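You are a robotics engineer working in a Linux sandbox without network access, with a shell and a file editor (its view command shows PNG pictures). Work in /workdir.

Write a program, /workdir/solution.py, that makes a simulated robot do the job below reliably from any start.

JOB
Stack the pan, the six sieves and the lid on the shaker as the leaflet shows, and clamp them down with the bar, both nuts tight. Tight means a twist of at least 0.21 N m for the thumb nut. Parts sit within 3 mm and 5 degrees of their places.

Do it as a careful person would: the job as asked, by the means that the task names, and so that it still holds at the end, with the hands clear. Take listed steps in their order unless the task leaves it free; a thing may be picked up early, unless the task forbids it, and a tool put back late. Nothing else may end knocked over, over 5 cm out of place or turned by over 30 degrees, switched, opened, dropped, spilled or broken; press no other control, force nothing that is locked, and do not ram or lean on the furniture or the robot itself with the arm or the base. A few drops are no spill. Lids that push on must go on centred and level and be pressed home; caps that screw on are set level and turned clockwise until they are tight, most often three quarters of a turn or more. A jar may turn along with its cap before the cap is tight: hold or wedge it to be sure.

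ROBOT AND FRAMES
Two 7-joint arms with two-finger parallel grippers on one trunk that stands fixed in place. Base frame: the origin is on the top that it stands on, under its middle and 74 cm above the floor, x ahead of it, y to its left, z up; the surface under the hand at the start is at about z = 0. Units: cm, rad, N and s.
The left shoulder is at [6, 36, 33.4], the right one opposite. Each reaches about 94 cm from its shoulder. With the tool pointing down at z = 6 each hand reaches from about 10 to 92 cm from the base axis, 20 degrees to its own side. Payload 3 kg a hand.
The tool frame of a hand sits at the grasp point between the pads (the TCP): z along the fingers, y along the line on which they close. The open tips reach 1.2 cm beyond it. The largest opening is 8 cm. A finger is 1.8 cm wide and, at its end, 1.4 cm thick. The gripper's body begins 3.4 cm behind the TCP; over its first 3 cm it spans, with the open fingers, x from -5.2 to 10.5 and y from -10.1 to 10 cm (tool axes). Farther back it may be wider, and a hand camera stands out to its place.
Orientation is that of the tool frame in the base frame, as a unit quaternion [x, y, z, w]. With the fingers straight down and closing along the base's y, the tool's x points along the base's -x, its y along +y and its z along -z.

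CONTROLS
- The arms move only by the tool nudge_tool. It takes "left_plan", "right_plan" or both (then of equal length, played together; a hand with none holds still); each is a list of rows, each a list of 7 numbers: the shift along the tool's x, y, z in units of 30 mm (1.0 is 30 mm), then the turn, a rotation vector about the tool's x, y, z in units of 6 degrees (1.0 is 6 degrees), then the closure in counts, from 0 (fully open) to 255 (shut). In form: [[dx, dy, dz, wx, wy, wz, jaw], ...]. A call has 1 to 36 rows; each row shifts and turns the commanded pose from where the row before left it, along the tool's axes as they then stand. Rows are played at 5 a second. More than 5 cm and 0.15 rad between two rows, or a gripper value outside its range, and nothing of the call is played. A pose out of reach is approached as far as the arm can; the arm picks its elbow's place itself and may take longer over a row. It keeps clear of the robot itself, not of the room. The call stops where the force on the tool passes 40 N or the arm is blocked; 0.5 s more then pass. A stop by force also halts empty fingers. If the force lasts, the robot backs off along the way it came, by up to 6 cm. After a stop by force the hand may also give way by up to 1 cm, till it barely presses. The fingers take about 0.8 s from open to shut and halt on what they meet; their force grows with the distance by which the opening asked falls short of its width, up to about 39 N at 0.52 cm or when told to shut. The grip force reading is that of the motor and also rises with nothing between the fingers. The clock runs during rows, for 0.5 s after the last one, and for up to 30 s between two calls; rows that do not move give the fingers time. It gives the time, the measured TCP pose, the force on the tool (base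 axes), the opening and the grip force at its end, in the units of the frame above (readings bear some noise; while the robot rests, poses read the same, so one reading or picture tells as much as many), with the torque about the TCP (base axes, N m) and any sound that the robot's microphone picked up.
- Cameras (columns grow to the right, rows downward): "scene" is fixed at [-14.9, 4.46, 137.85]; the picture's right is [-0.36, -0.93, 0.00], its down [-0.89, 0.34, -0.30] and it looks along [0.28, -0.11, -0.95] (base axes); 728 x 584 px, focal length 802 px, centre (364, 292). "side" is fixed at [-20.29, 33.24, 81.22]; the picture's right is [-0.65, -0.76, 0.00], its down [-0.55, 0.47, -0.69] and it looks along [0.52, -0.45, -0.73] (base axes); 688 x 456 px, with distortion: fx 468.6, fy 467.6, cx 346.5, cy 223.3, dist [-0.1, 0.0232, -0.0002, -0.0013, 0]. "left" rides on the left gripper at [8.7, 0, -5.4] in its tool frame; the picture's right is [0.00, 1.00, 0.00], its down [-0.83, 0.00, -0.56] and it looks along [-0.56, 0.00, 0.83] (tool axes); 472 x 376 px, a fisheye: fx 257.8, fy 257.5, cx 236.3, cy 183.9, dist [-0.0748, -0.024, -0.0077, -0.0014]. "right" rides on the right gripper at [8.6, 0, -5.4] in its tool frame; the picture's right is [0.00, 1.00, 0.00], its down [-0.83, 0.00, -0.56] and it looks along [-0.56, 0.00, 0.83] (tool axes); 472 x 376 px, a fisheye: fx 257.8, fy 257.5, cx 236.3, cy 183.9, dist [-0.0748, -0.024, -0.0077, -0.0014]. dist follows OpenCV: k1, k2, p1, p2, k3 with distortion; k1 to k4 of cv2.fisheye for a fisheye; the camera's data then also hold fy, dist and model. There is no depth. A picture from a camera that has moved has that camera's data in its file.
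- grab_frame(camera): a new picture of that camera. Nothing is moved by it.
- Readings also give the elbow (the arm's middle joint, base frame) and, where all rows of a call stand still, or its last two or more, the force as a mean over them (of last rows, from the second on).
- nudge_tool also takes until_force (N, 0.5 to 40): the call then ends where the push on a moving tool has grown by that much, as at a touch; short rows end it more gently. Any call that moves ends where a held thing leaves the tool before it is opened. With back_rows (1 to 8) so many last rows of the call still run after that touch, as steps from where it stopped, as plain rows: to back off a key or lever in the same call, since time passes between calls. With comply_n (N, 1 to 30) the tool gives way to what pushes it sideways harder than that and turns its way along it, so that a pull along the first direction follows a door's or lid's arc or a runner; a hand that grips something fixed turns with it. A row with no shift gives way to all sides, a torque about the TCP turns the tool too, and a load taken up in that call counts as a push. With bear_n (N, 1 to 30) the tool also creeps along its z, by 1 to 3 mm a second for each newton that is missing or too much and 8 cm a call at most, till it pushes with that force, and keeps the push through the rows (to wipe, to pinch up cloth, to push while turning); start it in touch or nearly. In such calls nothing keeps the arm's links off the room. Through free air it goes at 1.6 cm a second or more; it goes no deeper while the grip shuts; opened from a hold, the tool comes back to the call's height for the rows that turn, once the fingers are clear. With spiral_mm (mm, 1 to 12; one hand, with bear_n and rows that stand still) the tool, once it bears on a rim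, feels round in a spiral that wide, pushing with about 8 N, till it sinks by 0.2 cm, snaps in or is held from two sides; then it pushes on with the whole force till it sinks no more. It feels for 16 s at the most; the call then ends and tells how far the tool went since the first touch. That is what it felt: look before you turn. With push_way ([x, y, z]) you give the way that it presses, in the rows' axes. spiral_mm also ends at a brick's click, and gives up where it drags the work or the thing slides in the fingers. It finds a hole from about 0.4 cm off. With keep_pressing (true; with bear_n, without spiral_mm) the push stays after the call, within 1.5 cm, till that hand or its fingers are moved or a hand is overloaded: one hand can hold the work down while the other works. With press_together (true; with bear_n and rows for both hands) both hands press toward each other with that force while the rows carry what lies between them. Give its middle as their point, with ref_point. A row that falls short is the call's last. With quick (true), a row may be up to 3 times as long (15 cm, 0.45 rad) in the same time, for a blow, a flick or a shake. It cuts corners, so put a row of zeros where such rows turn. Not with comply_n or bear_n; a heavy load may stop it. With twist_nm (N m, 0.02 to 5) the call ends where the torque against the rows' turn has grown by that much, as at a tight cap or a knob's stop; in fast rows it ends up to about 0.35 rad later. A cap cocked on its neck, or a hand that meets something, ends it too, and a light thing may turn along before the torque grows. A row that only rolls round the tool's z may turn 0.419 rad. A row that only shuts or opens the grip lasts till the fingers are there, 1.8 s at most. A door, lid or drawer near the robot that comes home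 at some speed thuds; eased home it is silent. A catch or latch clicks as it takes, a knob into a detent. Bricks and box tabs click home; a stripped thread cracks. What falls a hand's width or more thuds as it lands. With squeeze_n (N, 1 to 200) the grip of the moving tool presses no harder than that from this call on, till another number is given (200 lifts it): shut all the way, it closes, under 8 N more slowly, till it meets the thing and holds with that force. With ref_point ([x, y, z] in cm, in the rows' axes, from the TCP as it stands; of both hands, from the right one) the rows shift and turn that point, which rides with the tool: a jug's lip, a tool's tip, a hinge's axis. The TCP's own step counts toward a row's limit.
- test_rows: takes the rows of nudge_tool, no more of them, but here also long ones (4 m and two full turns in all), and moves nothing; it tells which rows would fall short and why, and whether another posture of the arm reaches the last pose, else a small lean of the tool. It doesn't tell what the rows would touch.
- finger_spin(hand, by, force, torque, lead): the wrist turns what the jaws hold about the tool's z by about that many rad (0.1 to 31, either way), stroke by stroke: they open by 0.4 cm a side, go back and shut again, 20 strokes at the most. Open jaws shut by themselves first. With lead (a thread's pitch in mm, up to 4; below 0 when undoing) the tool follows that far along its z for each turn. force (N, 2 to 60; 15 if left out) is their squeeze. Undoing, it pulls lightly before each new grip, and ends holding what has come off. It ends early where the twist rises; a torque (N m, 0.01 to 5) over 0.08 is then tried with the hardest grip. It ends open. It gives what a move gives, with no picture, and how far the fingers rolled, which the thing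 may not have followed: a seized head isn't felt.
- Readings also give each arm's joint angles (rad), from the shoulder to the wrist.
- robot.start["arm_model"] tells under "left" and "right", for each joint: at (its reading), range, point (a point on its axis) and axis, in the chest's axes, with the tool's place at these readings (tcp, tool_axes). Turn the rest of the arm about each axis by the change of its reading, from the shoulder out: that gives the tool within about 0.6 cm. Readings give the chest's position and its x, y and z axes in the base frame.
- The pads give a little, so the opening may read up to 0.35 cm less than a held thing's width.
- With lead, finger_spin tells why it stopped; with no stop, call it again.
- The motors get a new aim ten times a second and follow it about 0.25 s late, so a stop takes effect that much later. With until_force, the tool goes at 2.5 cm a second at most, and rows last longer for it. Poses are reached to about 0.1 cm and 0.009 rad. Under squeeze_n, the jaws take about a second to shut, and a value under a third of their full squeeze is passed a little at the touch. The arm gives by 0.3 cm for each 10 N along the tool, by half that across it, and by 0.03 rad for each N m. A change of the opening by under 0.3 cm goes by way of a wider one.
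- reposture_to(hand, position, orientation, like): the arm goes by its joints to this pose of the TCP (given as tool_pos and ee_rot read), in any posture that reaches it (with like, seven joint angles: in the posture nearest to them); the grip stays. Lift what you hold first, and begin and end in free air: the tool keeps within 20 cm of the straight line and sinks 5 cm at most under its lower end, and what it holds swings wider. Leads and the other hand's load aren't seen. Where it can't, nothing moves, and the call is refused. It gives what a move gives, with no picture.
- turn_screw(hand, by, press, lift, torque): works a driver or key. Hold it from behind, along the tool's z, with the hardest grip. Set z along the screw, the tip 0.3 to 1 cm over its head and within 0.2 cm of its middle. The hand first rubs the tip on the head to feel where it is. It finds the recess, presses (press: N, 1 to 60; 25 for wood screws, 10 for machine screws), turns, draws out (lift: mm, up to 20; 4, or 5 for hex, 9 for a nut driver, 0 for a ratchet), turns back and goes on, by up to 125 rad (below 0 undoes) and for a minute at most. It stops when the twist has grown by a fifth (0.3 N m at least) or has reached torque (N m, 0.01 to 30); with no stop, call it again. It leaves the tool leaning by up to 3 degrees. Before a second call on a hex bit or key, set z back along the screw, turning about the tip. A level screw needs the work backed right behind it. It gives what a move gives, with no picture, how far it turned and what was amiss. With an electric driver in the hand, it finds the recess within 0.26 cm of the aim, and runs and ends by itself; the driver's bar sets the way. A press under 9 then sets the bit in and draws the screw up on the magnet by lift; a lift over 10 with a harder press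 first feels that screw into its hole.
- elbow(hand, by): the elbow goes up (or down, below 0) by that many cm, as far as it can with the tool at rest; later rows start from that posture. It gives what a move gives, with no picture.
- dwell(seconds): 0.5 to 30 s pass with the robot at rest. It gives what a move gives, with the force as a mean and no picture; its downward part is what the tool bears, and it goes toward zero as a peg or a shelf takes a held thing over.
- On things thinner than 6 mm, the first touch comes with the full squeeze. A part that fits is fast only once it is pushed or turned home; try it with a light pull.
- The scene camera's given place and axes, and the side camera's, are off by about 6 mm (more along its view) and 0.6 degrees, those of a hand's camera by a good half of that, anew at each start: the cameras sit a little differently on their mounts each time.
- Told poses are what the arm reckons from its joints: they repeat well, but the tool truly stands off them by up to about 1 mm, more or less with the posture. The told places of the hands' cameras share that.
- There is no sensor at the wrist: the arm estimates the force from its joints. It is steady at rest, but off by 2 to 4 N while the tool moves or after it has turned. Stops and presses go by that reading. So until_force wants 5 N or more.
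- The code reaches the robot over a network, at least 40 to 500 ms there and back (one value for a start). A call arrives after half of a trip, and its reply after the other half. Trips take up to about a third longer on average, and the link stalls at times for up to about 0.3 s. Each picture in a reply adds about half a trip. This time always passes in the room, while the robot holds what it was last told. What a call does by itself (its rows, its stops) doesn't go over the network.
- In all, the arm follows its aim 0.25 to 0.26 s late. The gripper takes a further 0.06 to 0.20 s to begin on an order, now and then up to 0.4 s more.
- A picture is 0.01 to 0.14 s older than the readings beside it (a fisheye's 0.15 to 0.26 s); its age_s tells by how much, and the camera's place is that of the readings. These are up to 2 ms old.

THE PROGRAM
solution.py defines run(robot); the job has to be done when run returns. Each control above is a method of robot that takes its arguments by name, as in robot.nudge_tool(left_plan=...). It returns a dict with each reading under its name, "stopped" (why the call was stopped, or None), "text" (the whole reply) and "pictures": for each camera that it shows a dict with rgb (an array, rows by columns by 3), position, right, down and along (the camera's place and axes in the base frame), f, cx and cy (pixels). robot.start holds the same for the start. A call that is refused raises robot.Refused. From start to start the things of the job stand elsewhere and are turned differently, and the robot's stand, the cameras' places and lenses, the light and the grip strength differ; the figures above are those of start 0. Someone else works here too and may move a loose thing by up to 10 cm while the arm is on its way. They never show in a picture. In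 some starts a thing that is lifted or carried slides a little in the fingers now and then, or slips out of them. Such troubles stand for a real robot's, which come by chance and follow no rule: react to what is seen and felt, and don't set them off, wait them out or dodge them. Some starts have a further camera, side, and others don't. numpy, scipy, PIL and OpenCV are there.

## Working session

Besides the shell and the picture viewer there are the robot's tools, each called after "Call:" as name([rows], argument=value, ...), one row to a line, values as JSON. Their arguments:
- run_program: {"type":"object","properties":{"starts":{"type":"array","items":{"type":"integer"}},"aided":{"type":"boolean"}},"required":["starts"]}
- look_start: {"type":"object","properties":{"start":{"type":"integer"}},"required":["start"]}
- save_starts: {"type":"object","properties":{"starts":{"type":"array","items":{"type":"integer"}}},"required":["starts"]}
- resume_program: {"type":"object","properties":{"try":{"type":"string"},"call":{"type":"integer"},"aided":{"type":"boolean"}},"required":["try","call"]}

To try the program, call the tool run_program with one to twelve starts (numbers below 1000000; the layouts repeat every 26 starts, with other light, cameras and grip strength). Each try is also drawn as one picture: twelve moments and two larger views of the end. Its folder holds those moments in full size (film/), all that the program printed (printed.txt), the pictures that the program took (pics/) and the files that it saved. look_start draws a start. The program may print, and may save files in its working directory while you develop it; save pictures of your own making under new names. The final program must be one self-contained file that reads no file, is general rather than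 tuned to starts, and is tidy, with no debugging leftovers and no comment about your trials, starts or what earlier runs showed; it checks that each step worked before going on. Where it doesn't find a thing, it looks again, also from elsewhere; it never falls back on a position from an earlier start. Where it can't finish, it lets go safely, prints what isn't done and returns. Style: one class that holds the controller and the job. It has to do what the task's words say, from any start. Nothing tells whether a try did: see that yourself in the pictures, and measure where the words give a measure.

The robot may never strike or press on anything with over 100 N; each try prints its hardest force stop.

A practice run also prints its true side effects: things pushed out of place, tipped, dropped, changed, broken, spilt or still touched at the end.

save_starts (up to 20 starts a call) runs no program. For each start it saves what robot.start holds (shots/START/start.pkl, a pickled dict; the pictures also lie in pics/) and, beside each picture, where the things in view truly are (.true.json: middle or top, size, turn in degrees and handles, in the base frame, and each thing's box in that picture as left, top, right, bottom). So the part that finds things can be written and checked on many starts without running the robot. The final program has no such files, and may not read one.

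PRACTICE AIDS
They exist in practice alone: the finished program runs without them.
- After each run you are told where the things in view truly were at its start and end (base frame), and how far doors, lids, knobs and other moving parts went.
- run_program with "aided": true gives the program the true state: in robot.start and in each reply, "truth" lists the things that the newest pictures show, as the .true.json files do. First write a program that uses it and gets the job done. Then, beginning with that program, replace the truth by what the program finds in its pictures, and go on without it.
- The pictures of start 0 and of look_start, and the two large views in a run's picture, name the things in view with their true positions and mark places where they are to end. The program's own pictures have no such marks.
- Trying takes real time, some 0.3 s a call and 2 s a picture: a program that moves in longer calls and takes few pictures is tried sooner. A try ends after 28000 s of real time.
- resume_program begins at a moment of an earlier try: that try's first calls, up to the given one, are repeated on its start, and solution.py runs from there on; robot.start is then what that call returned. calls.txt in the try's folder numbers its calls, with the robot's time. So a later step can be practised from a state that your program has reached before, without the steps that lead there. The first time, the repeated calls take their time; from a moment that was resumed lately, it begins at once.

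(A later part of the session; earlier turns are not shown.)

```bash
cd /workdir; cat src/a_arm.py src/b_things.py
```

```text
"""Stack the pan, the six sieves and the lid on the shaker and clamp them down.

Lengths are in cm, angles in rad, places in the base frame unless a name says otherwise.
"""
from itertools import islice, product

import cv2
import numpy as np
from scipy.optimize import least_squares
from scipy.sparse.csgraph import dijkstra
from scipy.spatial.transform import Rotation

# ---------------------------------------------------------------- the arms

HANDS = ("left", "right")
OTHER = {"left": "right", "right": "left"}
UP = np.array([0.0, 0.0, 1.0])
SHOULDER = {"left": np.array([6.0, 36.0, 33.4]), "right": np.array([6.0, -36.0, 33.4])}
MIRROR = {"left": np.array([-1.0, 1, -1, 1, -1, 1, -1]), "right": np.ones(7)}
UPPER_ARM = np.array([8.25, 0.0, 31.6])
FOREARM = np.array([-8.25, 0.0, 38.4])
WRIST_TO_TCP = np.array([-8.8, 0.0, 20.7])
JOINT_LOW = np.array([-2.862, -1.728, -2.862, 0.62, -2.862, -0.576, -3.648])
JOINT_HIGH = np.array([2.862, 1.728, 2.862, 3.037, 2.862, 3.124, 2.077])
JOINT_SPARE = np.array([0.27, 0.27, 0.27, 0.1, 0.27, 0.2, 0.27])

# Balls (x, y, z, radius) that cover each link, in that link's frame, and the gap that each link keeps.
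LINK_BALLS = [np.array(balls, float) for balls in (
    [(0, 0, -14, 5.7), (0, -3, -7, 5.9), (0, -7, 0, 6.2)],
    [(0, 7, 0, 6.2), (0, 0, 0, 5.7), (0, 3, 7, 5.9), (0, 0, 14, 5.7), (0, 0, 20, 5.6)],
    [(2, 1.5, 25, 5.8), (5, 4, 29, 5.8), (8.25, 5.5, 31.6, 6)],
    [(0, -5.5, 0, 6), (0, 0, 0, 5.6), (-4, -3.5, 4, 5.8), (-8.25, 0, 10, 5.6)],
    [(0, 0, -24, 5.6), (0, 1, -20, 5.4), (0, 5, -16, 4), (0, 7.5, -11, 3.6), (0, 8, -6, 4.2), (0, 8, 0, 5.4)],
    [(0, 0, 0, 5.2), (0, 4, 0, 5.2), (-4.4, 0, 0, 5.2), (-8.8, 0, -4, 4.6), (-8.8, 0, 0, 4.6), (-8.8, 0, 4, 4.5)])]
LINK_GAP = (0.0, 2.0, 3.5, 3.5, 2.0, 0.7, 0.6)
HAND_BALLS = np.array([(0, y, -5.2, 1.9) for y in np.linspace(-8.6, 8.6, 9)]
                      + [(0, y, -9.4, 3.0) for y in np.linspace(-7.6, 7.6, 5)]
                      + [(0, 0, -14, 4.5), (0, 6.8, -13, 2.8), (0, -6.8, -13, 2.8), (9, 0, -6.4, 1.9), (5.5, 0, -8.3, 1.6)]
                      + [(-3.7, y, z, 1.6) for y in (-0.5, 0.5) for z in (-6, -8)])
FOOT_BALLS = np.array([(x, y, z, r) for y in (36, -36) for x, z, r in ((6, 1, 10.8), (6, 6.5, 10.8), (6, 12, 10.9), (-3, 2, 11.5))])
PARKED = np.array([0, -0.9, 0, 2.05, 0, 1.99, 0])
FINGER_GAP, SELF_GAP, ROUTE_GAP = 0.25, 1.0, 1.5


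def rot_z(angle):
    c, s = np.cos(angle), np.sin(angle)
    o = np.zeros_like(c)
    return np.stack([c, -s, o, s, c, o, o, o, o + 1], -1).reshape(np.shape(angle) + (3, 3))


def rot_y(angle):
    c, s = np.cos(angle), np.sin(angle)
    o = np.zeros_like(c)
    return np.stack([c, o, s, o, o + 1, o, -s, o, c], -1).reshape(np.shape(angle) + (3, 3))


def rot_vec(vector):
    return Rotation.from_rotvec(vector).as_matrix()


def turn_between(axes, goal):
    """The rotation vector, in base axes, that takes axes to goal."""
    return Rotation.from_matrix(goal @ np.swapaxes(axes, -1, -2)).as_rotvec()


def tool_axes(yaw, lean=0.0):
    """Fingers down and the camera looking along yaw; with lean the fingers point that way too."""
    return rot_z(yaw) @ rot_y(np.pi - lean)


def link_frames(hand, q):
    """Origin and axes of each link for joint angles q (..., 7); the last frame is the tool's."""
    q = np.asarray(q, float) * MIRROR[hand]
    origin, axes, frames = SHOULDER[hand] + 0 * q[..., :3], np.eye(3), []
    offsets = {3: UPPER_ARM, 4: FOREARM, 6: WRIST_TO_TCP}
    for j in range(7):
        if j in offsets:
            origin = origin + axes @ offsets[j]
        axes = axes @ (rot_y if j % 2 else rot_z)(q[..., j])
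        frames.append((origin, axes))
    return frames


def tool_pose(hand, q):
    return link_frames(hand, q)[-1]


def within_limits(q, at_rest=False):
    """Whether the joints keep off their ends; a posture that the arm is sent to must keep farther off."""
    spare = JOINT_SPARE if at_rest else JOINT_SPARE / 2
    return ((q > JOINT_LOW + spare) & (q < JOINT_HIGH - spare)).all(-1)


def postures(hand, point, axes):
    """Joint angles that put the tool at this pose, sampled over the last joint's range."""
    q7 = np.linspace(JOINT_LOW[6], JOINT_HIGH[6], 160) * MIRROR[hand][6]
    wrist_axes = axes @ rot_z(-q7)
    back = SHOULDER[hand] - point + wrist_axes @ WRIST_TO_TCP
    upper, fore = np.linalg.norm(UPPER_ARM), np.linalg.norm(FOREARM)
    bend = ((back ** 2).sum(1) - upper ** 2 - fore ** 2) / (2 * upper * fore)
    q4 = (np.arccos(np.clip(bend, -1, 1)) + np.arctan2(UPPER_ARM[0], UPPER_ARM[2])
          - np.arctan2(FOREARM[0], FOREARM[2]))
    back4 = -FOREARM - rot_y(-q4) @ UPPER_ARM
    back6 = np.einsum("nji,nj->ni", wrist_axes, back)
    swing = back4[:, 2] / np.hypot(back6[:, 0], back6[:, 2])
    found = []
    for wrist_side in (1, -1):
        q6 = wrist_side * np.arccos(np.clip(swing, -1, 1)) - np.arctan2(back6[:, 0], back6[:, 2])
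        q6 = (q6 + 1.87) % (2 * np.pi) - 1.87
        back5 = np.einsum("nij,nj->ni", rot_y(q6), back6)
        q5 = np.arctan2(back4[:, 1], back4[:, 0]) - np.arctan2(back5[:, 1], back5[:, 0])
        q5 = (q5 + np.pi) % (2 * np.pi) - np.pi
        m = wrist_axes @ rot_y(-q6) @ rot_z(-q5) @ rot_y(-q4)
        for s in (1, -1):
            q = np.stack([np.arctan2(s * m[:, 1, 2], s * m[:, 0, 2]), s * np.arccos(np.clip(m[:, 2, 2], -1, 1)),
                          np.arctan2(s * m[:, 2, 1], -s * m[:, 2, 0]), q4, q5, q6, q7], 1) * MIRROR[hand]
            found.append(q[(abs(bend) < 1) & (abs(swing) < 1) & within_limits(q)])
    return np.concatenate(found)


def strain(q):
    """How awkward a posture is: twisted, stretched or near the end of a joint's range."""
    room = np.minimum(q - JOINT_LOW, JOINT_HIGH - q) - JOINT_SPARE
    return (q ** 2) @ [0.1, 0.05, 0.5, 0, 0.4, 0, 0.02] + (12 * np.maximum(0.25 - room, 0) ** 2).sum(-1)


def follow(hand, q, shift, turn=(0, 0, 0), steps=8):
    """The postures (steps + 1, n, 7) that arms at q (n, 7) pass when their tool moves in a straight line."""
    path = [np.array(q, float)]
    start, start_axes = tool_pose(hand, path[0])
    for k in range(1, steps + 1):
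        q = path[-1]
        goal, goal_axes = start + np.multiply(shift, k / steps), rot_vec(np.multiply(turn, k / steps)) @ start_axes
        for _ in range(2):
            frames = link_frames(hand, q)
            tcp, axes = frames[-1]
            spin = np.stack([a[..., 1 if j % 2 else 2] * MIRROR[hand][j] for j, (_, a) in enumerate(frames)], 1)
            lever = tcp[:, None] - np.stack([o for o, _ in frames], 1)
            jacobian = np.concatenate([np.cross(spin, lever) / 100, spin], 2)
            error = np.concatenate([(goal - tcp) / 100, turn_between(axes, goal_axes)], 1)
            gram = np.swapaxes(jacobian, 1, 2) @ jacobian + 1e-6 * np.eye(6)
            q = q + (jacobian @ np.linalg.solve(gram, error[..., None]))[..., 0]
        path.append(q)


def hand_balls(opening):
    fingers = [(0, s * (opening / 2 + out), z, r) for s in (1, -1) for out, z, r in ((0.7, 0.3, 0.9), (1.4, -2.2, 1.2))]
    return np.r_[HAND_BALLS, fingers]


def arm_balls(hand, q, tool_balls):
    """Centres (..., n, 3), radii and link numbers of the balls that cover an arm and what rides on its tool."""
    links = [balls * [1, MIRROR[hand][0], 1, 1] for balls in LINK_BALLS] + [tool_balls]
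    centres = [o[..., None, :] + b[:, :3] @ np.swapaxes(a, -1, -2) for (o, a), b in zip(link_frames(hand, q), links)]
    return (np.concatenate(centres, -2), np.concatenate([b[:, 3] for b in links]),
            np.concatenate([np.full(len(b), j) for j, b in enumerate(links)]))


def solid(centre, half=(0, 0, 0), rounding=0.0, axes=np.eye(3)):
    """An obstacle: a box with rounded edges, which may shrink to a rod or a ball."""
    return np.r_[centre, half, rounding, np.ravel(axes)]


def distance(points, solids):
    """From each point (..., 3) to the nearest of the solids."""
    nearest = np.full(points.shape[:-1], np.inf)
    for s in solids:
        out = np.maximum(abs((points - s[:3]) @ s[7:].reshape(3, 3)) - s[3:6], 0)
        nearest = np.minimum(nearest, np.sqrt(np.einsum("...i,...i", out, out)) - s[6])
    return nearest


def ball_gaps(centres, radii, others, other_radii):
    """The narrowest gap between the balls (..., n, 3) and the other balls (..., m, 3)."""
    square = ((centres ** 2).sum(-1)[..., None] + (others ** 2).sum(-1)[..., None, :]
              - 2 * centres @ np.swapaxes(others, -1, -2))
    return ((np.sqrt(np.maximum(square, 0)) - other_radii).min(-1) - radii).min(-1)



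def back_along(way, point, axes, length=np.inf):
    """The pose that lies so far back along a way from the pose at its end."""
    share = min(1.0, length / np.linalg.norm(way["back"]))
    return point + share * way["back"], rot_vec(share * way["turn"]) @ axes

# ---------------------------------------------------------------- the things

DISC_RADIUS = 2.95
RING_INNER, RING_OUTER, RING_TOP = 2.78, 3.44, 5.9
PLATE_HALF, PLATE_TOP = (4.7, 7.7), 5.55
BOX_HALF, BOX_TOP = (7.0, 8.5), 4.5
STUD_SPAN, STUD_TOP = 6.2, 24.0
BAR_HALF = np.array([7.7, 1.6, 0.6])
HOVER = 31.0

# For each shape: its radius and height, its width where it is gripped, the height of the grip and the opening for it.
SHAPES = {
    "pan": dict(radius=2.95, height=2.7, width=5.9, grip=2.9, opening=7.7),
    "sieve": dict(radius=2.95, height=2.5, width=5.85, grip=2.1, opening=7.7),
    "lid": dict(radius=2.95, height=3.2, width=1.8, grip=2.8, opening=4.5),
    "nut": dict(radius=1.5, height=1.8, width=3.0, grip=1.6, opening=4.8),
    "bar": dict(radius=7.9, height=1.2, width=3.2, grip=1.45, opening=4.4),
    "rest": dict(radius=5.2, height=1.4),
}
SIEVES = ("purple", "blue", "green", "yellow", "orange", "red")
SEAT = dict(zip(("pan",) + SIEVES + ("lid", "bar", "nut"), (5.5, 7.7, 9.7, 11.7, 13.7, 15.7, 17.7, 19.6, 20.95, 22.9)))

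# Leans (degrees), shifts along the thing and rolls (degrees) of grips: those that can seat it, and those that can lift it.
ANY_LEAN = (0, -7, 7, -15, 11, 15, -22, 22, -30, 30, -37, -45, -55)
GRIPS = {
    "disc": (((0, -45), (0,), (0,)), (ANY_LEAN, (0,), (0,))),
    "nut": (((0,), (0,), (0,)), (ANY_LEAN, (0,), (0,))),
    "bar": (((0, -15, 15), (0, 2, -2), (0,)), ((0, -15, 15, -30, 30, -45), np.linspace(-6.4, 6.4, 9), (0, -9, 9))),
}
GRIP_LINES = ((28, 0, 0), (16, 0, 0), (14, 10, 0), (14, -10, 0), (8, 0, 0), (9, 9, 0.4), (9, -9, -0.4))
AWKWARD = 7.5


def held_as(shape, lean=0.0, shift=0.0):
    """A load: where a thing is in the tool's frame when the tool grips it leaning and shifted along its x."""
    axes = tool_axes(0.0, lean).T
    height = min(SHAPES[shape]["grip"], SHAPES[shape]["height"] - 0.4) if lean and shape == "pan" else SHAPES[shape]["grip"]
    return dict(shape=shape, at=-axes @ [shift, 0, height], axes=axes, lean=lean, shift=shift)


def tool_for(load, at, axes):
    """The tool's pose that has the load at this pose."""
    tool = axes @ load["axes"].T
    return at - tool @ load["at"], tool


def grip_pose(thing, grip):
    """The tool's pose for gripping a thing; a grip that is rolled sideways stands a little higher."""
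    at = thing["at"] + 2.2 * abs(grip["roll"]) * UP
    return tool_for(grip["load"], at, thing["axes"] @ rot_z(grip["spin"]) @ rot_vec([grip["roll"], 0, 0]))


def thing_solids(thing):
    """A thing's place is that of the middle of its underside."""
    shape, at, axes = SHAPES[thing["shape"]], thing["at"], thing["axes"]
    middle = at + axes[:, 2] * shape["height"] / 2
    if thing["shape"] == "bar":
        return [solid(middle, BAR_HALF, 0.0, axes)]
    if thing["shape"] == "rest":
        blocks = [solid(middle + x * axes[:, 0], (0.6, 2.5, 0.7), 0.0, axes) for x in (4, -4)]
        return blocks + [solid(at, (4, 1, 0.5), 0.0, axes)]
    return [solid(middle - 0.3 * UP, rounding=shape["radius"])]


def load_balls(load):
    """Balls that cover a held thing, whose place is given in the tool's frame."""
    shape = SHAPES[load["shape"]]
    middle = load["at"] + load["axes"][:, 2] * shape["height"] / 2
    if load["shape"] == "bar":
        return np.array([np.r_[middle + x * load["axes"][:, 0], 1.8] for x in np.linspace(-6.3, 6.3, 6)])
    return np.array([np.r_[middle, shape["radius"]]])


def shaker_solids(shaker):
    axes = rot_z(shaker[2])
    rods = [solid(np.r_[shaker[:2], 14] + s * STUD_SPAN * axes[:, 1], (0, 0, STUD_TOP - 14.4), 0.5) for s in (1, -1)]
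    return rods + [solid(np.r_[shaker[:2], 0], (*BOX_HALF, BOX_TOP), 0.0, axes),
                   solid(np.r_[shaker[:2], 0], (*PLATE_HALF, PLATE_TOP), 0.0, axes),
                   solid(np.r_[shaker[:2], 0], (1.0, 10.0, 0.8), 0.0, axes)]


def room_solids(shaker):
    """The walls behind and to the left of the bench, and the robot's camera pole."""
    return [solid((shaker[0] + 139, 0, 0), (100, 300, 300)), solid((0, shaker[1] + 158, 0), (300, 100, 300)),
            solid((0, 0, 1), rounding=5.8), solid((0, 0, 5), rounding=4.0), solid((-2, 0, 9.3), (8.7, 2.4, 0.5), 0.5),
            solid((-9.5, 0, 60), (0, 0, 50), 2.5, rot_y(-0.149))]


def leaflet_solid(foot, yaw):
    """The leaflet, which leans back from the middle of its foot."""
    axes = rot_z(yaw) @ rot_y(0.63)
    return solid(np.r_[foot, 0] + axes @ [10, 0, 16.4], (10, 21, 16.4), 0.3, axes)
```

```bash
cd /workdir; cat src/c_see.py src/d_fit.py
```

```text
# ---------------------------------------------------------------- the cameras

CELL = 0.25
FAINT = 0.04
MOUNT_DOUBT = np.array([0.25, 0.25, 0.35, 0.006, 0.006, 0.006])
MAP_X, MAP_Y = np.arange(-8, 72, CELL), np.arange(-70, 100, CELL)
MAP = np.stack(np.meshgrid(MAP_X, MAP_Y, indexing="ij"), -1)


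def as_view(picture):
    """A picture as the camera data and log colours that the functions below work on."""
    light = np.log(picture["rgb"].astype(np.float32) + 8)
    height, width = light.shape[:2]
    view = dict(origin=np.array(picture["position"], float), light=light, model=picture.get("model"),
                axes=np.stack([picture["right"], picture["down"], picture["along"]], 1), dist=picture.get("dist"),
                focal=np.array([picture["f"], picture.get("fy", picture["f"])]),
                centre=np.array([picture["cx"], picture["cy"]]), usable=np.zeros((height, width), np.float32))
    red, green, blue = np.moveaxis(light, 2, 0)
    plain = cv2.GaussianBlur(np.dstack([light.mean(2), 1.5 * (blue - red), 1.5 * (green - (red + blue) / 2)]), (0, 0), 0.6)
    du, dv = np.gradient(plain, axis=1), np.gradient(plain, axis=0)
    view["edges"] = np.dstack([(du * du).sum(2), (du * dv).sum(2), (dv * dv).sum(2)])
    view["usable"][2:-2, 2:-2] = 1
    if view["model"] == "fisheye":
        v, u = np.mgrid[:height, :width]
        view["usable"] *= (np.hypot(u - width / 2, v - height / 2) < 0.48 * width) & (v < 0.9 * height)
    return view


def remounted(view, mount):
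    """The view with its camera shifted and turned on its mount (six numbers, in the camera's axes)."""
    return dict(view, origin=view["origin"] + view["axes"] @ mount[:3], axes=view["axes"] @ rot_vec(mount[3:]))


def project(view, points):
    """Pixels of points (..., 3); those behind the camera or far aside fall outside the picture."""
    local = (points - view["origin"]) @ view["axes"]
    k, aside = view["dist"], np.hypot(local[..., 0], local[..., 1]) + 1e-9
    angle = np.arctan2(aside, local[..., 2])
    if view["model"] == "fisheye":
        a2 = angle * angle
        flat = local[..., :2] * (angle * (1 + a2 * (k[0] + a2 * (k[1] + a2 * (k[2] + a2 * k[3])))) / aside)[..., None]
    else:
        flat = local[..., :2] / np.maximum(local[..., 2:], 1e-3)
        if k is not None:
            r2 = np.minimum((flat ** 2).sum(-1, keepdims=True), 4)
            flat = (flat * (1 + r2 * (k[0] + r2 * (k[1] + r2 * k[4])) + 2 * (flat @ [k[3], k[2]])[..., None])
                    + r2 * [k[3], k[2]])
    return np.where(angle[..., None] < 1.2, view["centre"] + view["focal"] * flat, -100)


def sample(image, pixels, method=cv2.INTER_LINEAR):
    grid = pixels.astype(np.float32).reshape(len(pixels), -1, 2)
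    return cv2.remap(image, grid, None, method).reshape(pixels.shape[:-1] + image.shape[2:])


def at_height(xy, z):
    return np.concatenate([xy, np.broadcast_to(z, np.shape(xy)[:-1])[..., None]], -1)


def kernel_grid(reach):
    steps = np.arange(-round(reach / CELL), round(reach / CELL) + 1) * CELL
    return np.meshgrid(steps, steps, indexing="ij")


def mean_over(image, shape):
    """For each cell of a map, the mean of the map over a shape centred there."""
    return cv2.filter2D(image, -1, (shape / shape.sum()).astype(np.float32), borderType=cv2.BORDER_CONSTANT)


def find_ring(view):
    """How well the best dark ring on a colourless plate shows, and its middle."""
    pixels = project(view, at_height(MAP, RING_TOP))
    light, usable = sample(view["light"], pixels), sample(view["usable"], pixels)
    grey = light.mean(2)
    x, y = kernel_grid(5)
    radius, sector = np.hypot(x, y), np.floor((np.arctan2(y, x) / np.pi + 1) * 4) % 8
    contrast = []
    for k in range(8):
        inside, ring, outside = (mean_over(grey, (sector == k) & (radius > low) & (radius < high))
                                 for low, high in ((1.4, 2.4), (2.8, 3.4), (3.8, 4.6)))
        contrast.append(np.minimum(inside, outside) - ring)
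    score = np.sort(contrast, 0)[1:4].mean(0) * (mean_over(usable, radius < 5) > 0.99)
    best = np.unravel_index(score.argmax(), score.shape)
    return float(score[best]), MAP[best].copy()



# ---------------------------------------------------------------- fitting outlines

# The walls whose edges outline a shape: the radius (below zero for a hollow) or the half sides, the height of the
# edge that shows where the wall faces the camera, of the one that shows where it does not, and a shift along x.
WALLS = {
    "shaker": [(3.45, 5.55, 5.85, 0), (-2.78, 5.55, 5.85, 0), ((4.7, 7.7), 5.5, 5.5, 0), ((7.0, 8.5), None, 4.45, 0)],
    "pan": [(2.95, 2.52, 2.66, 0), (-2.73, 2.52, 2.66, 0), (2.8, 0.05, None, 0), (-2.7, 0.2, None, 0)],
    "sieve": [(2.95, 2.32, 2.46, 0), (-2.73, 2.32, 2.46, 0), (2.85, 0.6, None, 0), (-2.7, 0.6, None, 0)],
    "lid": [(2.95, 0.45, 0.7, 0), (1.5, 0.75, 1.4, 0), (0.9, None, 3.15, 0)],
    "nut": [(1.5, 0.6, 1.78, 0), (-0.45, 1.8, 1.8, 0)],
    "bar": [((7.7, 1.6), 0.0, 1.2, 0), (-1.05, 1.2, 1.2, 0), (-0.55, 1.2, 1.2, 6.2), (-0.55, 1.2, 1.2, -6.2)],
}


def outline(shape, eye):
    """Points on the edges of a shape that show from the eye, and the edges' directions, in the shape's frame."""
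    points, tangents = [], []
    for size, facing, averted, shift in WALLS[shape]:
        if np.ndim(size):
            xs, ys = (np.linspace(0.4 - half, half - 0.4, int(4 * half) + 2) for half in size)
            rows = np.array([(x, s * size[1], 0, s) for s in (1, -1) for x in xs]
                            + [(s * size[0], y, s, 0) for s in (1, -1) for y in ys])
            xy, outward = rows[:, :2], rows[:, 2:]
        else:
            outward = rot_z(np.linspace(0, 2 * np.pi, int(20 * abs(size)), endpoint=False))[:, :2, 0]
            xy, outward = abs(size) * outward + [shift, 0], np.sign(size) * outward
        z = np.where(((eye[:2] - xy) * outward).sum(1) > 0, *np.array([facing, averted], float))
        points.append(np.c_[xy, z][np.isfinite(z)])
        tangents.append(np.cross(at_height(outward, 0.0), UP)[np.isfinite(z)])
    return np.concatenate(points), np.concatenate(tangents)


def edge_normals(view, points, tangents):
    pixels = project(view, points)
    along = project(view, points + 0.01 * tangents) - pixels
    return pixels, along[:, ::-1] * [1, -1] / (np.linalg.norm(along, axis=1, keepdims=True) + 1e-9)


def edge_strength(view, pixels, normals):
    """How strongly the picture changes across, and not along, an edge with these normals."""
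    xx, xy, yy = np.moveaxis(sample(view["edges"], pixels, cv2.INTER_CUBIC), -1, 0)
    across = xx * normals[..., 0] ** 2 + 2 * xy * normals[..., 0] * normals[..., 1] + yy * normals[..., 1] ** 2
    return np.maximum(np.sqrt(abs(across)) - np.sqrt(abs(xx + yy - across)), 0) * (sample(view["usable"], pixels) > 0.99)


def match_edges(view, points, tangents, reach):
    """For each point the nearby pixel where an edge runs its way, that edge's normal and the match's weight."""
    pixels, normals = edge_normals(view, points, tangents)
    steps = np.arange(-reach, reach + 0.01, 0.125)
    strength = edge_strength(view, pixels[:, None] + steps[:, None] * normals[:, None], normals[:, None])
    peaks = (strength[:, 1:-1] > strength[:, :-2]) & (strength[:, 1:-1] >= strength[:, 2:])
    strength = strength[:, 1:-1] * peaks
    best = (strength / (1 + (steps[1:-1] / reach) ** 2)).argmax(1)
    found = strength[np.arange(len(best)), best]
    return pixels + steps[1:-1][best, None] * normals, normals, found ** 2 / (found ** 2 + FAINT ** 2)


def moved(thing, twist):
    """A thing after a shift and a turn about its place, six numbers in base axes."""
    return dict(thing, at=thing["at"] + twist[:3], axes=rot_vec(twist[3:]) @ thing["axes"])


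def seen_outline(view, thing):
    return outline(thing["shape"], (view["origin"] - thing["at"]) @ thing["axes"])


def search_pose(view, thing, twists):
    """The thing moved by the one of the twists (n, 6) that best lays its outline on edges, and how well."""
    points, tangents = (local @ thing["axes"].T for local in seen_outline(view, thing))
    _, normals = edge_normals(view, thing["at"] + points, tangents)
    tried = thing["at"] + twists[:, None, :3] + points @ np.swapaxes(rot_vec(twists[:, 3:]), 1, 2)
    strength = edge_strength(view, project(view, tried), normals)
    score = (strength / (strength + FAINT)).mean(1)
    return moved(thing, twists[score.argmax()]), score.max()


def twist_grid(freedoms, *ranges):
    """Twists that step through the freedoms (rows of six), each over its range: a reach and a step."""
    steps = [np.arange(-round(reach / step), round(reach / step) + 1) * step for reach, step in ranges]
    return np.stack(np.meshgrid(*steps), -1).reshape(-1, len(ranges)) @ freedoms


def fit_pose(views, thing, freedoms, reaches=(2.5, 1.5, 1.5)):
    """Moves a thing till its outline lies on the edges; each freedom is a twist as large as the doubt about it.

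    Returns the thing and the share of its outline that found an edge.
    """
    amounts = np.zeros(len(freedoms))
    for reach in reaches:
        now, matches = moved(thing, amounts @ freedoms), []
        for view in views:
            points, tangents = seen_outline(view, now)
            matches.append((view, points, *match_edges(view, now["at"] + points @ now["axes"].T, tangents @ now["axes"].T, reach)))

        def misses(amounts):
            there = moved(thing, amounts @ freedoms)
            return np.concatenate([((project(view, there["at"] + points @ there["axes"].T) - pixels) * normals).sum(1)
                                   for view, points, pixels, normals, _ in matches])

        weights = np.concatenate([match[-1] for match in matches])
        amounts = solve(misses, amounts, weights)
    return moved(thing, amounts @ freedoms), float((weights / (1 + (misses(amounts) / 0.8) ** 4)).mean())


def solve(misses, amounts, weights):
    """Robust least squares of misses in pixels, with amounts that are expected within about one of zero."""
    for _ in range(6):
        miss = misses(amounts)
        slopes = np.stack([(misses(amounts + step) - miss) / 1e-3 for step in 1e-3 * np.eye(len(amounts))], 1)
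        weighted = slopes.T * weights / (1 + (miss / 0.6) ** 2)
        amounts = amounts - np.linalg.solve(weighted @ slopes + np.eye(len(amounts)), weighted @ miss + amounts)
    return amounts


def as_shaker(place):
    return dict(shape="shaker", at=np.r_[place[:2], 0.0], axes=rot_z(place[2]))


def calibrate(views, place):
    """From the hands' views of the empty shaker: its place (x, y, yaw) and how each camera sits on its mount."""
    doubts = np.r_[1.0, 1.0, 0.1, np.tile(MOUNT_DOUBT, 2)]
    flat = np.eye(6)[[0, 1, 5]]

    def unpack(amounts):
        values = amounts * doubts
        return place + values[:3], dict(zip(HANDS, values[3:].reshape(2, 6)))

    seen = []
    for hand, view in views:
        rough, _ = search_pose(view, as_shaker(place), twist_grid(flat[:2], (1.5, 0.1), (1.5, 0.1)))
        seen.append(fit_pose([view], rough, np.diag([0.3, 0.3, 0.3, 0.01, 0.01, 0.02]))[0])
    amounts = np.zeros(len(doubts))
    for reach in (1.5, 2.0, 1.5):
        matches = []
        for (hand, view), shaker in zip(views, seen):
            view_then = remounted(view, unpack(amounts)[1][hand])
            points, tangents = seen_outline(view_then, shaker)
            matches.append((points, *match_edges(view_then, shaker["at"] + points @ shaker["axes"].T, tangents @ shaker["axes"].T, reach)))

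        def misses(amounts):
            where, mounts = unpack(amounts)
            shaker = as_shaker(where)
            return np.concatenate([
                ((project(remounted(view, mounts[hand]), shaker["at"] + points @ shaker["axes"].T) - pixels) * normals).sum(1)
                for (hand, view), (points, pixels, normals, _) in zip(views, matches)])

        weights = np.concatenate([match[-1] for match in matches])
        amounts = solve(misses, amounts, weights)
        seen = [as_shaker(unpack(amounts)[0])] * len(views)
    return (*unpack(amounts), float((weights / (1 + (misses(amounts) / 0.8) ** 4)).mean()))
```

```bash
cd /workdir; cat src/m_ctl.py src/n_plan.py src/p_job.py
```

```text
class SieveStacker:
    """Drives the two arms and does the job."""

    def __init__(self, robot):
        self.robot = robot
        self.state = robot.start
        self.aim = {hand: self.pose(hand) for hand in HANDS}
        self.opening = {hand: 8.0 for hand in HANDS}
        self.held = {hand: None for hand in HANDS}
        self.things = []
        self.fixtures = []
        self.shaker = None
        self.placed = []
        self.seats = {}
        self.working = None
        self.trail = {hand: [] for hand in HANDS}

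    # ------------------------------------------------------------ readings

    def joints(self, hand):
        return np.array(self.state[hand + "_joint angles"], float)

    def pose(self, hand):
        return (np.array(self.state[hand + "_tool_pos"], float),
                Rotation.from_quat(self.state[hand + "_ee_rot"]).as_matrix())

    def width(self, hand):
        return self.state[hand + "_width"]

    # ------------------------------------------------------------ free room

    def obstacles(self, ignore=None):
        """What the arms keep off, as solids; ignore is a thing, or "stack"."""
        solids = self.fixtures + [s for thing in self.things if thing is not ignore for s in thing_solids(thing)]
        if self.placed and ignore != "stack":
            top = max(SEAT[name] for name in self.placed) + 3
            solids.append(solid(np.r_[self.shaker[:2], 0], (1.5, 1.5, top - 1.3), 1.3))
        return solids

    def tool_balls(self, hand):
        """The hand, its fingers and what they hold."""
        load = self.held[hand]
        return np.r_[hand_balls(SHAPES[load["shape"]]["width"]), load_balls(load)] if load else hand_balls(self.opening[hand])

    def clearance(self, hand, q, solids, tool_balls, other_q=PARKED):
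        """The room to spare in each of the postures q (..., 7); below zero the arm comes too near something."""
        centres, radii, link = arm_balls(hand, q, tool_balls)
        fingers = np.arange(len(link)) >= len(link) - len(tool_balls) + len(HAND_BALLS)
        room = np.minimum(distance(centres, solids), np.where(fingers, np.inf, centres[..., 2]))
        room -= radii + np.where(fingers, FINGER_GAP, np.take(LINK_GAP, link))
        others, other_radii, other_link = arm_balls(OTHER[hand], other_q, HAND_BALLS)
        far, near = link >= 5, link < 2
        return np.minimum.reduce([
            room[..., link > 0].min(-1),
            ball_gaps(centres, radii, others, other_radii + np.where(other_link < 2, SELF_GAP, 4)),
            ball_gaps(centres[..., far, :], radii[far], centres[..., near, :], radii[near] + SELF_GAP),
            ball_gaps(centres[..., link >= 3, :], radii[link >= 3], FOOT_BALLS[:, :3], FOOT_BALLS[:, 3])])

    def approaches(self, goals, solids, tool_balls, lines=((0, 0, 0),)):
        """Ways to come in a straight line to one of the goals, roughly the best first.

        A goal is a dict with hand, point, axes and cost. A way adds the shift (back) and the turn to where that
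        line begins, and the posture (top) there. Each of the lines to try is a rise, a level shift square to
        the jaws and a change of the lean.
        """
        choices = []
        balls = np.array([goal["point"] + tool_balls[:, :3] @ goal["axes"].T for goal in goals]).reshape(-1, len(tool_balls), 3)
        off_feet = ball_gaps(balls, tool_balls[:, 3], FOOT_BALLS[:, :3], FOOT_BALLS[:, 3]) > 0
        for goal, room in zip(goals, (distance(balls, solids) - tool_balls[:, 3]).min(1) * off_feet):
            if room > FINGER_GAP:
                q = postures(goal["hand"], goal["point"], goal["axes"])
                q = q[np.argsort(strain(q))[:60:3]]
                choices += [(cost, goal, row) for cost, row in zip(strain(q) + goal["cost"] + 2 / (0.3 + room), q)]
        choices.sort(key=lambda choice: choice[0])
        for first in range(0, min(len(choices), 1800), 60):
            ways = []
            for hand in HANDS:
                batch = [choice for choice in choices[first:first + 60] if choice[1]["hand"] == hand]
                q = np.reshape([choice[2] for choice in batch], (-1, 7))
                left = np.flatnonzero(self.clearance(hand, q, solids, tool_balls) > 0)
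                for rank, (rise, aside, lean) in enumerate(lines):
                    if not len(left):
                        break
                    jaws = np.array([batch[k][1]["axes"][:, 1] for k in left])
                    back, turn = rise * UP + aside * np.cross(jaws, UP), -lean * jaws
                    path = follow(hand, q[left], back, turn, steps=int(np.linalg.norm(back[0]) / 2.5) + 1)
                    room = self.clearance(hand, path, solids, tool_balls).min(0)
                    good = (room > 0) & within_limits(path).all(0) & within_limits(path[-1], at_rest=True)
                    for k in np.flatnonzero(good):
                        cost, goal, _ = batch[left[k]]
                        cost += (strain(path[:, k]).max() / 2 + 0.2 * rank + 0.3 / (0.5 + room[k])
                                 + 0.05 * abs(path[-1, k] - self.joints(hand)).sum())
                        ways.append(dict(goal, back=back[k], turn=turn[k], top=path[-1, k], cost=cost))
                    left = left[~good]
            yield from sorted(ways, key=lambda way: way["cost"])

    def route(self, hand, goal):
        """Postures that lead the arm to the goal along free straight lines in its joints, or None."""
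        solids, tool_balls = self.obstacles(), self.tool_balls(hand)
        nodes = ends = np.array([self.joints(hand), goal])

        def room(q):
            return self.clearance(hand, q, solids, tool_balls, self.joints(OTHER[hand]))

        def upright(q):
            return tool_pose(hand, q)[1][..., 2, 2] < (-0.2 if self.held[hand] else 0.5)

        end_room, end_tcp = np.minimum(room(ends) - 0.2, ROUTE_GAP), tool_pose(hand, ends)[0]
        vias = [[swing, lean, 0, bend, 0, np.pi - lean - bend + tip, ends[:, 6].mean()]
                for swing in np.linspace(-1.5, 1.5, 7) for lean, bend, tip in ((-0.2, 1.9, 0), (0.3, 1.3, 0), (-0.8, 2.1, 0.3))]
        for shift in ((0, 0, 12), (10, 0, 10), (8, 8, 8), (8, -8, 8)):
            vias += list(follow(hand, ends, shift, steps=3)[-1])
        vias, tested, chance = np.array(vias + self.trail[hand][-6:]), {}, np.random.default_rng(0)
        for spread in (0.25, 0.4, 0.6, 0.6):
            nodes = np.r_[nodes, vias[within_limits(vias, at_rest=True) & upright(vias) & (room(vias) > ROUTE_GAP)][:50]]
            lengths = np.linalg.norm((nodes[:, None] - nodes) * [1, 1, 1, 1, 0.5, 0.5, 0.1], axis=2) + 0.5
            for _ in range(50):
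                for (a, b), free in tested.items():
                    lengths[a, b] = lengths[b, a] = lengths[a, b] * free
                reach, before = dijkstra(lengths, indices=1, return_predecessors=True)
                if np.isinf(reach[0]):
                    break
                chain = [0]
                while chain[-1] != 1:
                    chain.append(before[chain[-1]])
                for a, b in zip(chain, chain[1:]):
                    if (a, b) not in tested:
                        path = np.linspace(nodes[a], nodes[b], int(abs(nodes[a] - nodes[b]).max() / 0.06) + 2)
                        away = np.linalg.norm(tool_pose(hand, path)[0][:, None] - end_tcp, axis=2)
                        spare = np.minimum((end_room + np.maximum(away - 10, 0) / 10).min(1), ROUTE_GAP)
                        tested[a, b] = upright(path[1:]).all() and (room(path) > spare).all()
                    if not tested[a, b]:
                        break
                else:
                    return nodes[chain[1:]]
            share = np.clip(chance.uniform(-0.5, 1.5, (400, 1)), 0, 1)
            vias = ends[0] + share * (ends[1] - ends[0]) + chance.normal(0, spread, (400, 7))
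        return None

    # ------------------------------------------------------------ moves

    def nudge(self, hand, rows, **options):
        jaw = 255 if self.opening[hand] == 0 else round(255 * (1 - self.opening[hand] / 8))
        plan = [[float(v) for v in row] + [jaw] for row in rows]
        self.state = self.robot.nudge_tool(**{hand + "_plan": plan}, **options)

    def slide(self, hand, point, axes=None, step=3.5, **options):
        """Moves the tool in a straight line; tells whether it got there."""
        start, start_axes = self.aim[hand]
        axes = start_axes if axes is None else axes
        shift, turn = point - start, turn_between(start_axes, axes)
        count = int(min(35, max(np.linalg.norm(shift) / step, np.linalg.norm(turn) / 0.12))) + 1
        passed = rot_vec(np.outer(np.arange(count) / count, turn)) @ start_axes
        self.nudge(hand, np.c_[shift @ passed / 3, turn @ passed / np.radians(6)] / count, **options)
        now, now_axes = self.pose(hand)
        there = (not self.state["stopped"] and np.linalg.norm(now - point) < 0.6
                 and np.linalg.norm(turn_between(now_axes, axes)) < 0.05)
        self.aim[hand] = (np.array(point, float), axes) if there else (now, now_axes)
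        return there

    def set_opening(self, hand, opening, **options):
        self.opening[hand] = opening
        self.nudge(hand, np.zeros((1, 6)), **options)

    def swing(self, hand, q, halvings=2):
        """Moves the arm by its joints to a posture close by, in shorter steps where the robot refuses."""
        point, axes = tool_pose(hand, q)
        try:
            self.state = self.robot.reposture_to(hand=hand, position=point.tolist(), like=q.tolist(),
                                                 orientation=Rotation.from_matrix(axes).as_quat().tolist())
        except self.robot.Refused:
            return halvings > 0 and all(self.swing(hand, stop, halvings - 1) for stop in ((self.joints(hand) + q) / 2, q))
        there = not self.state["stopped"] and np.linalg.norm(self.pose(hand)[0] - point) < 0.6
        self.aim[hand] = (point, axes) if there else self.pose(hand)
        return there and abs(self.joints(hand) - q).max() < 0.45

    def travel(self, hand, goal):
        """Takes the arm through free air to a posture; tells whether it got there."""
        stops = self.route(hand, goal)
        for stop in () if stops is None else stops:
            start = self.joints(hand)
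            self.trail[hand].append(start)
            count = int((abs(stop - start) / [1.1, 1.1, 1.1, 1.1, 1.4, 1.4, 3.0]).max()) + 1
            if not all(self.swing(hand, q) for q in np.linspace(start, stop, count + 1)[1:]):
                return False
        return stops is not None

    def park(self, hand):
        return abs(self.joints(hand) - PARKED).max() < 0.2 or self.travel(hand, PARKED)

    def reach(self, ways):
        """Takes an arm to the top of the first of the ways that it can get to, and returns that way."""
        for way in islice(ways, 12):
            if self.park(OTHER[way["hand"]]) and self.travel(way["hand"], way["top"]):
                return way
        return None

    # ------------------------------------------------------------ choosing grips

    def seat_ways(self, hand, name, load, offset=0.0):
        """Ways to bring a load down on its seat on the shaker; offset is along the line of the rods."""
        shaker = self.shaker
        at = np.r_[shaker[:2], SEAT[name]] + offset * rot_z(shaker[2])[:, 1]
        goals = []
        for yaw in np.radians((90, -90) if name == "bar" else (54, 126, -54, -126, 0, 180)):
            point, axes = tool_for(load, at, rot_z(shaker[2] + yaw))
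            goals.append(dict(hand=hand, point=point, axes=axes, cost=0.0, yaw=yaw))
        balls = hand_balls(SHAPES[load["shape"]]["width"] + 1.2)
        return self.approaches(goals, self.obstacles("stack"), balls, [(HOVER - goals[0]["point"][2], 0, 0)])

    def seat_cost(self, hand, name, load, offset):
        """How well this hand could seat a part gripped so; None where it can't."""
        key = (hand, name, load["lean"], load["shift"], offset)
        if key not in self.seats:
            way = next(self.seat_ways(hand, name, load, offset), None)
            self.seats[key] = way and way["cost"]
        return self.seats[key]

    def grip_ways(self, thing, name, offset, direct):
        """Ways to grip a thing: so that it can go directly on to its seat, or else anyhow."""
        shape = thing["shape"]
        leans, shifts, rolls = GRIPS[shape if shape in GRIPS else "disc"][not direct]
        spins = (0, 180) if shape == "bar" else range(0, 360, 15 if direct else 10)
        goals = []
        for hand, lean, shift in product(HANDS, np.radians(leans), shifts):
            load = held_as(shape, lean, shift)
            onward = self.seat_cost(hand, name, load, offset) if direct else 0.0
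            for spin, roll in product(np.radians(spins), np.radians(rolls)) if onward is not None else ():
                cost = onward + 2.5 * abs(lean) + 0.3 * abs(shift) + 8 * abs(roll) + 0.5 * (hand != self.working)
                goal = dict(hand=hand, cost=cost, load=load, spin=spin, roll=roll, direct=direct)
                goal["point"], goal["axes"] = grip_pose(thing, goal)
                goals.append(goal)
        return self.approaches(goals, self.obstacles(thing), hand_balls(SHAPES[shape]["opening"]), GRIP_LINES)

    def pick_ways(self, thing, name, offset):
        """An awkward direct grip gives way to shifting the thing to a better spot first."""
        direct = self.grip_ways(thing, name, offset, True)
        first = list(islice(direct, 4))
        easy = [way for way in first if way["cost"] < AWKWARD or thing.get("shifted")]
        yield from easy
        yield from islice(self.grip_ways(thing, name, offset, False), 4)
        yield from first[len(easy):]

    def spot_ways(self, hand, name, offset):
        """Ways to set the load down on a free spot from which it can be taken on to its seat."""
        load, solids = self.held[hand], self.obstacles()
        spots = at_height(np.mgrid[22:50:4, -40:64:4].reshape(2, -1).T, 0.0)
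        free = np.minimum(distance(spots + 2 * UP, solids), 12)
        reach = np.array([np.linalg.norm(spots[:, :2] - SHOULDER[h][:2], axis=1) for h in HANDS])
        awkward = (np.maximum(38 - reach, 0) + np.maximum(reach - 70, 0)).sum(0)
        for k in np.argsort(awkward / 2 - free)[:25]:
            if free[k] < SHAPES[load["shape"]]["radius"] + 2:
                continue
            goals = []
            for yaw in np.radians(np.arange(0, 360, 30)):
                point, axes = tool_for(load, spots[k], rot_z(yaw))
                goals.append(dict(hand=hand, point=point, axes=axes, cost=0.0, at=spots[k], yaw=yaw))
            for way in islice(self.approaches(goals, solids, hand_balls(SHAPES[load["shape"]]["opening"]), GRIP_LINES[:2]), 1):
                there = dict(shape=load["shape"], at=spots[k], axes=rot_z(way["yaw"]))
                if next(self.grip_ways(there, name, offset, True), None):
                    yield way

    # ------------------------------------------------------------ picking up

    def holds(self, hand):
        """Whether the load is still between the fingers."""
        load = self.held[hand]
        if load and abs(self.width(hand) - SHAPES[load["shape"]]["width"] + 0.1) > 0.45:
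            self.held[hand] = None
        return self.held[hand] is not None

    def take(self, thing, name, way):
        """From the top of a way: looks at the thing, grips it and lifts it; tells whether the hand then holds it."""
        hand, shape = way["hand"], SHAPES[thing["shape"]]
        top, planned = self.aim[hand], thing["at"]
        self.opening[hand] = shape["opening"]
        if np.linalg.norm(way["back"]) > 10:
            self.look(hand)
            if not self.knows(thing) or np.linalg.norm(thing["at"] - planned) > 2.5:
                return False
        point, axes = grip_pose(thing, way)
        if self.slide(hand, *back_along(way, point, axes, 7)) and self.examine(hand, thing) and thing["name"] == name:
            point, axes = grip_pose(thing, way)
            self.slide(hand, *back_along(way, point, axes, 3.5))
            if self.slide(hand, point, axes, step=0.5, until_force=10):
                self.set_opening(hand, 0, squeeze_n=SQUEEZE)
                self.held[hand] = dict(way["load"])
                self.things = [other for other in self.things if other is not thing]
                self.check_load(hand)
            self.slide(hand, *back_along(way, point, axes, 7), step=2)
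        self.slide(hand, *top)
        return self.holds(hand)

    def set_aside(self, hand, name, offset):
        load = self.held[hand]
        way = self.reach(self.spot_ways(hand, name, offset))
        point, axes = tool_for(load, way["at"], rot_z(way["yaw"]))
        self.slide(hand, point + 2 * UP, axes)
        self.check_load(hand)
        self.slide(hand, point - 0.6 * UP, step=0.15, until_force=8)
        self.held[hand] = None
        self.set_opening(hand, SHAPES[load["shape"]]["opening"])
        self.slide(hand, point + way["back"])
        self.things.append(dict(shape=load["shape"], name=name, at=way["at"], axes=rot_z(way["yaw"]), shifted=True))

    def fetch(self, name, offset):
        for _ in range(6):
            thing = self.find(name)
            way = self.reach(self.pick_ways(thing, name, offset))
            if way and self.take(thing, name, way):
                if way["direct"]:
                    return way["hand"]
                self.set_aside(way["hand"], name, offset)
```

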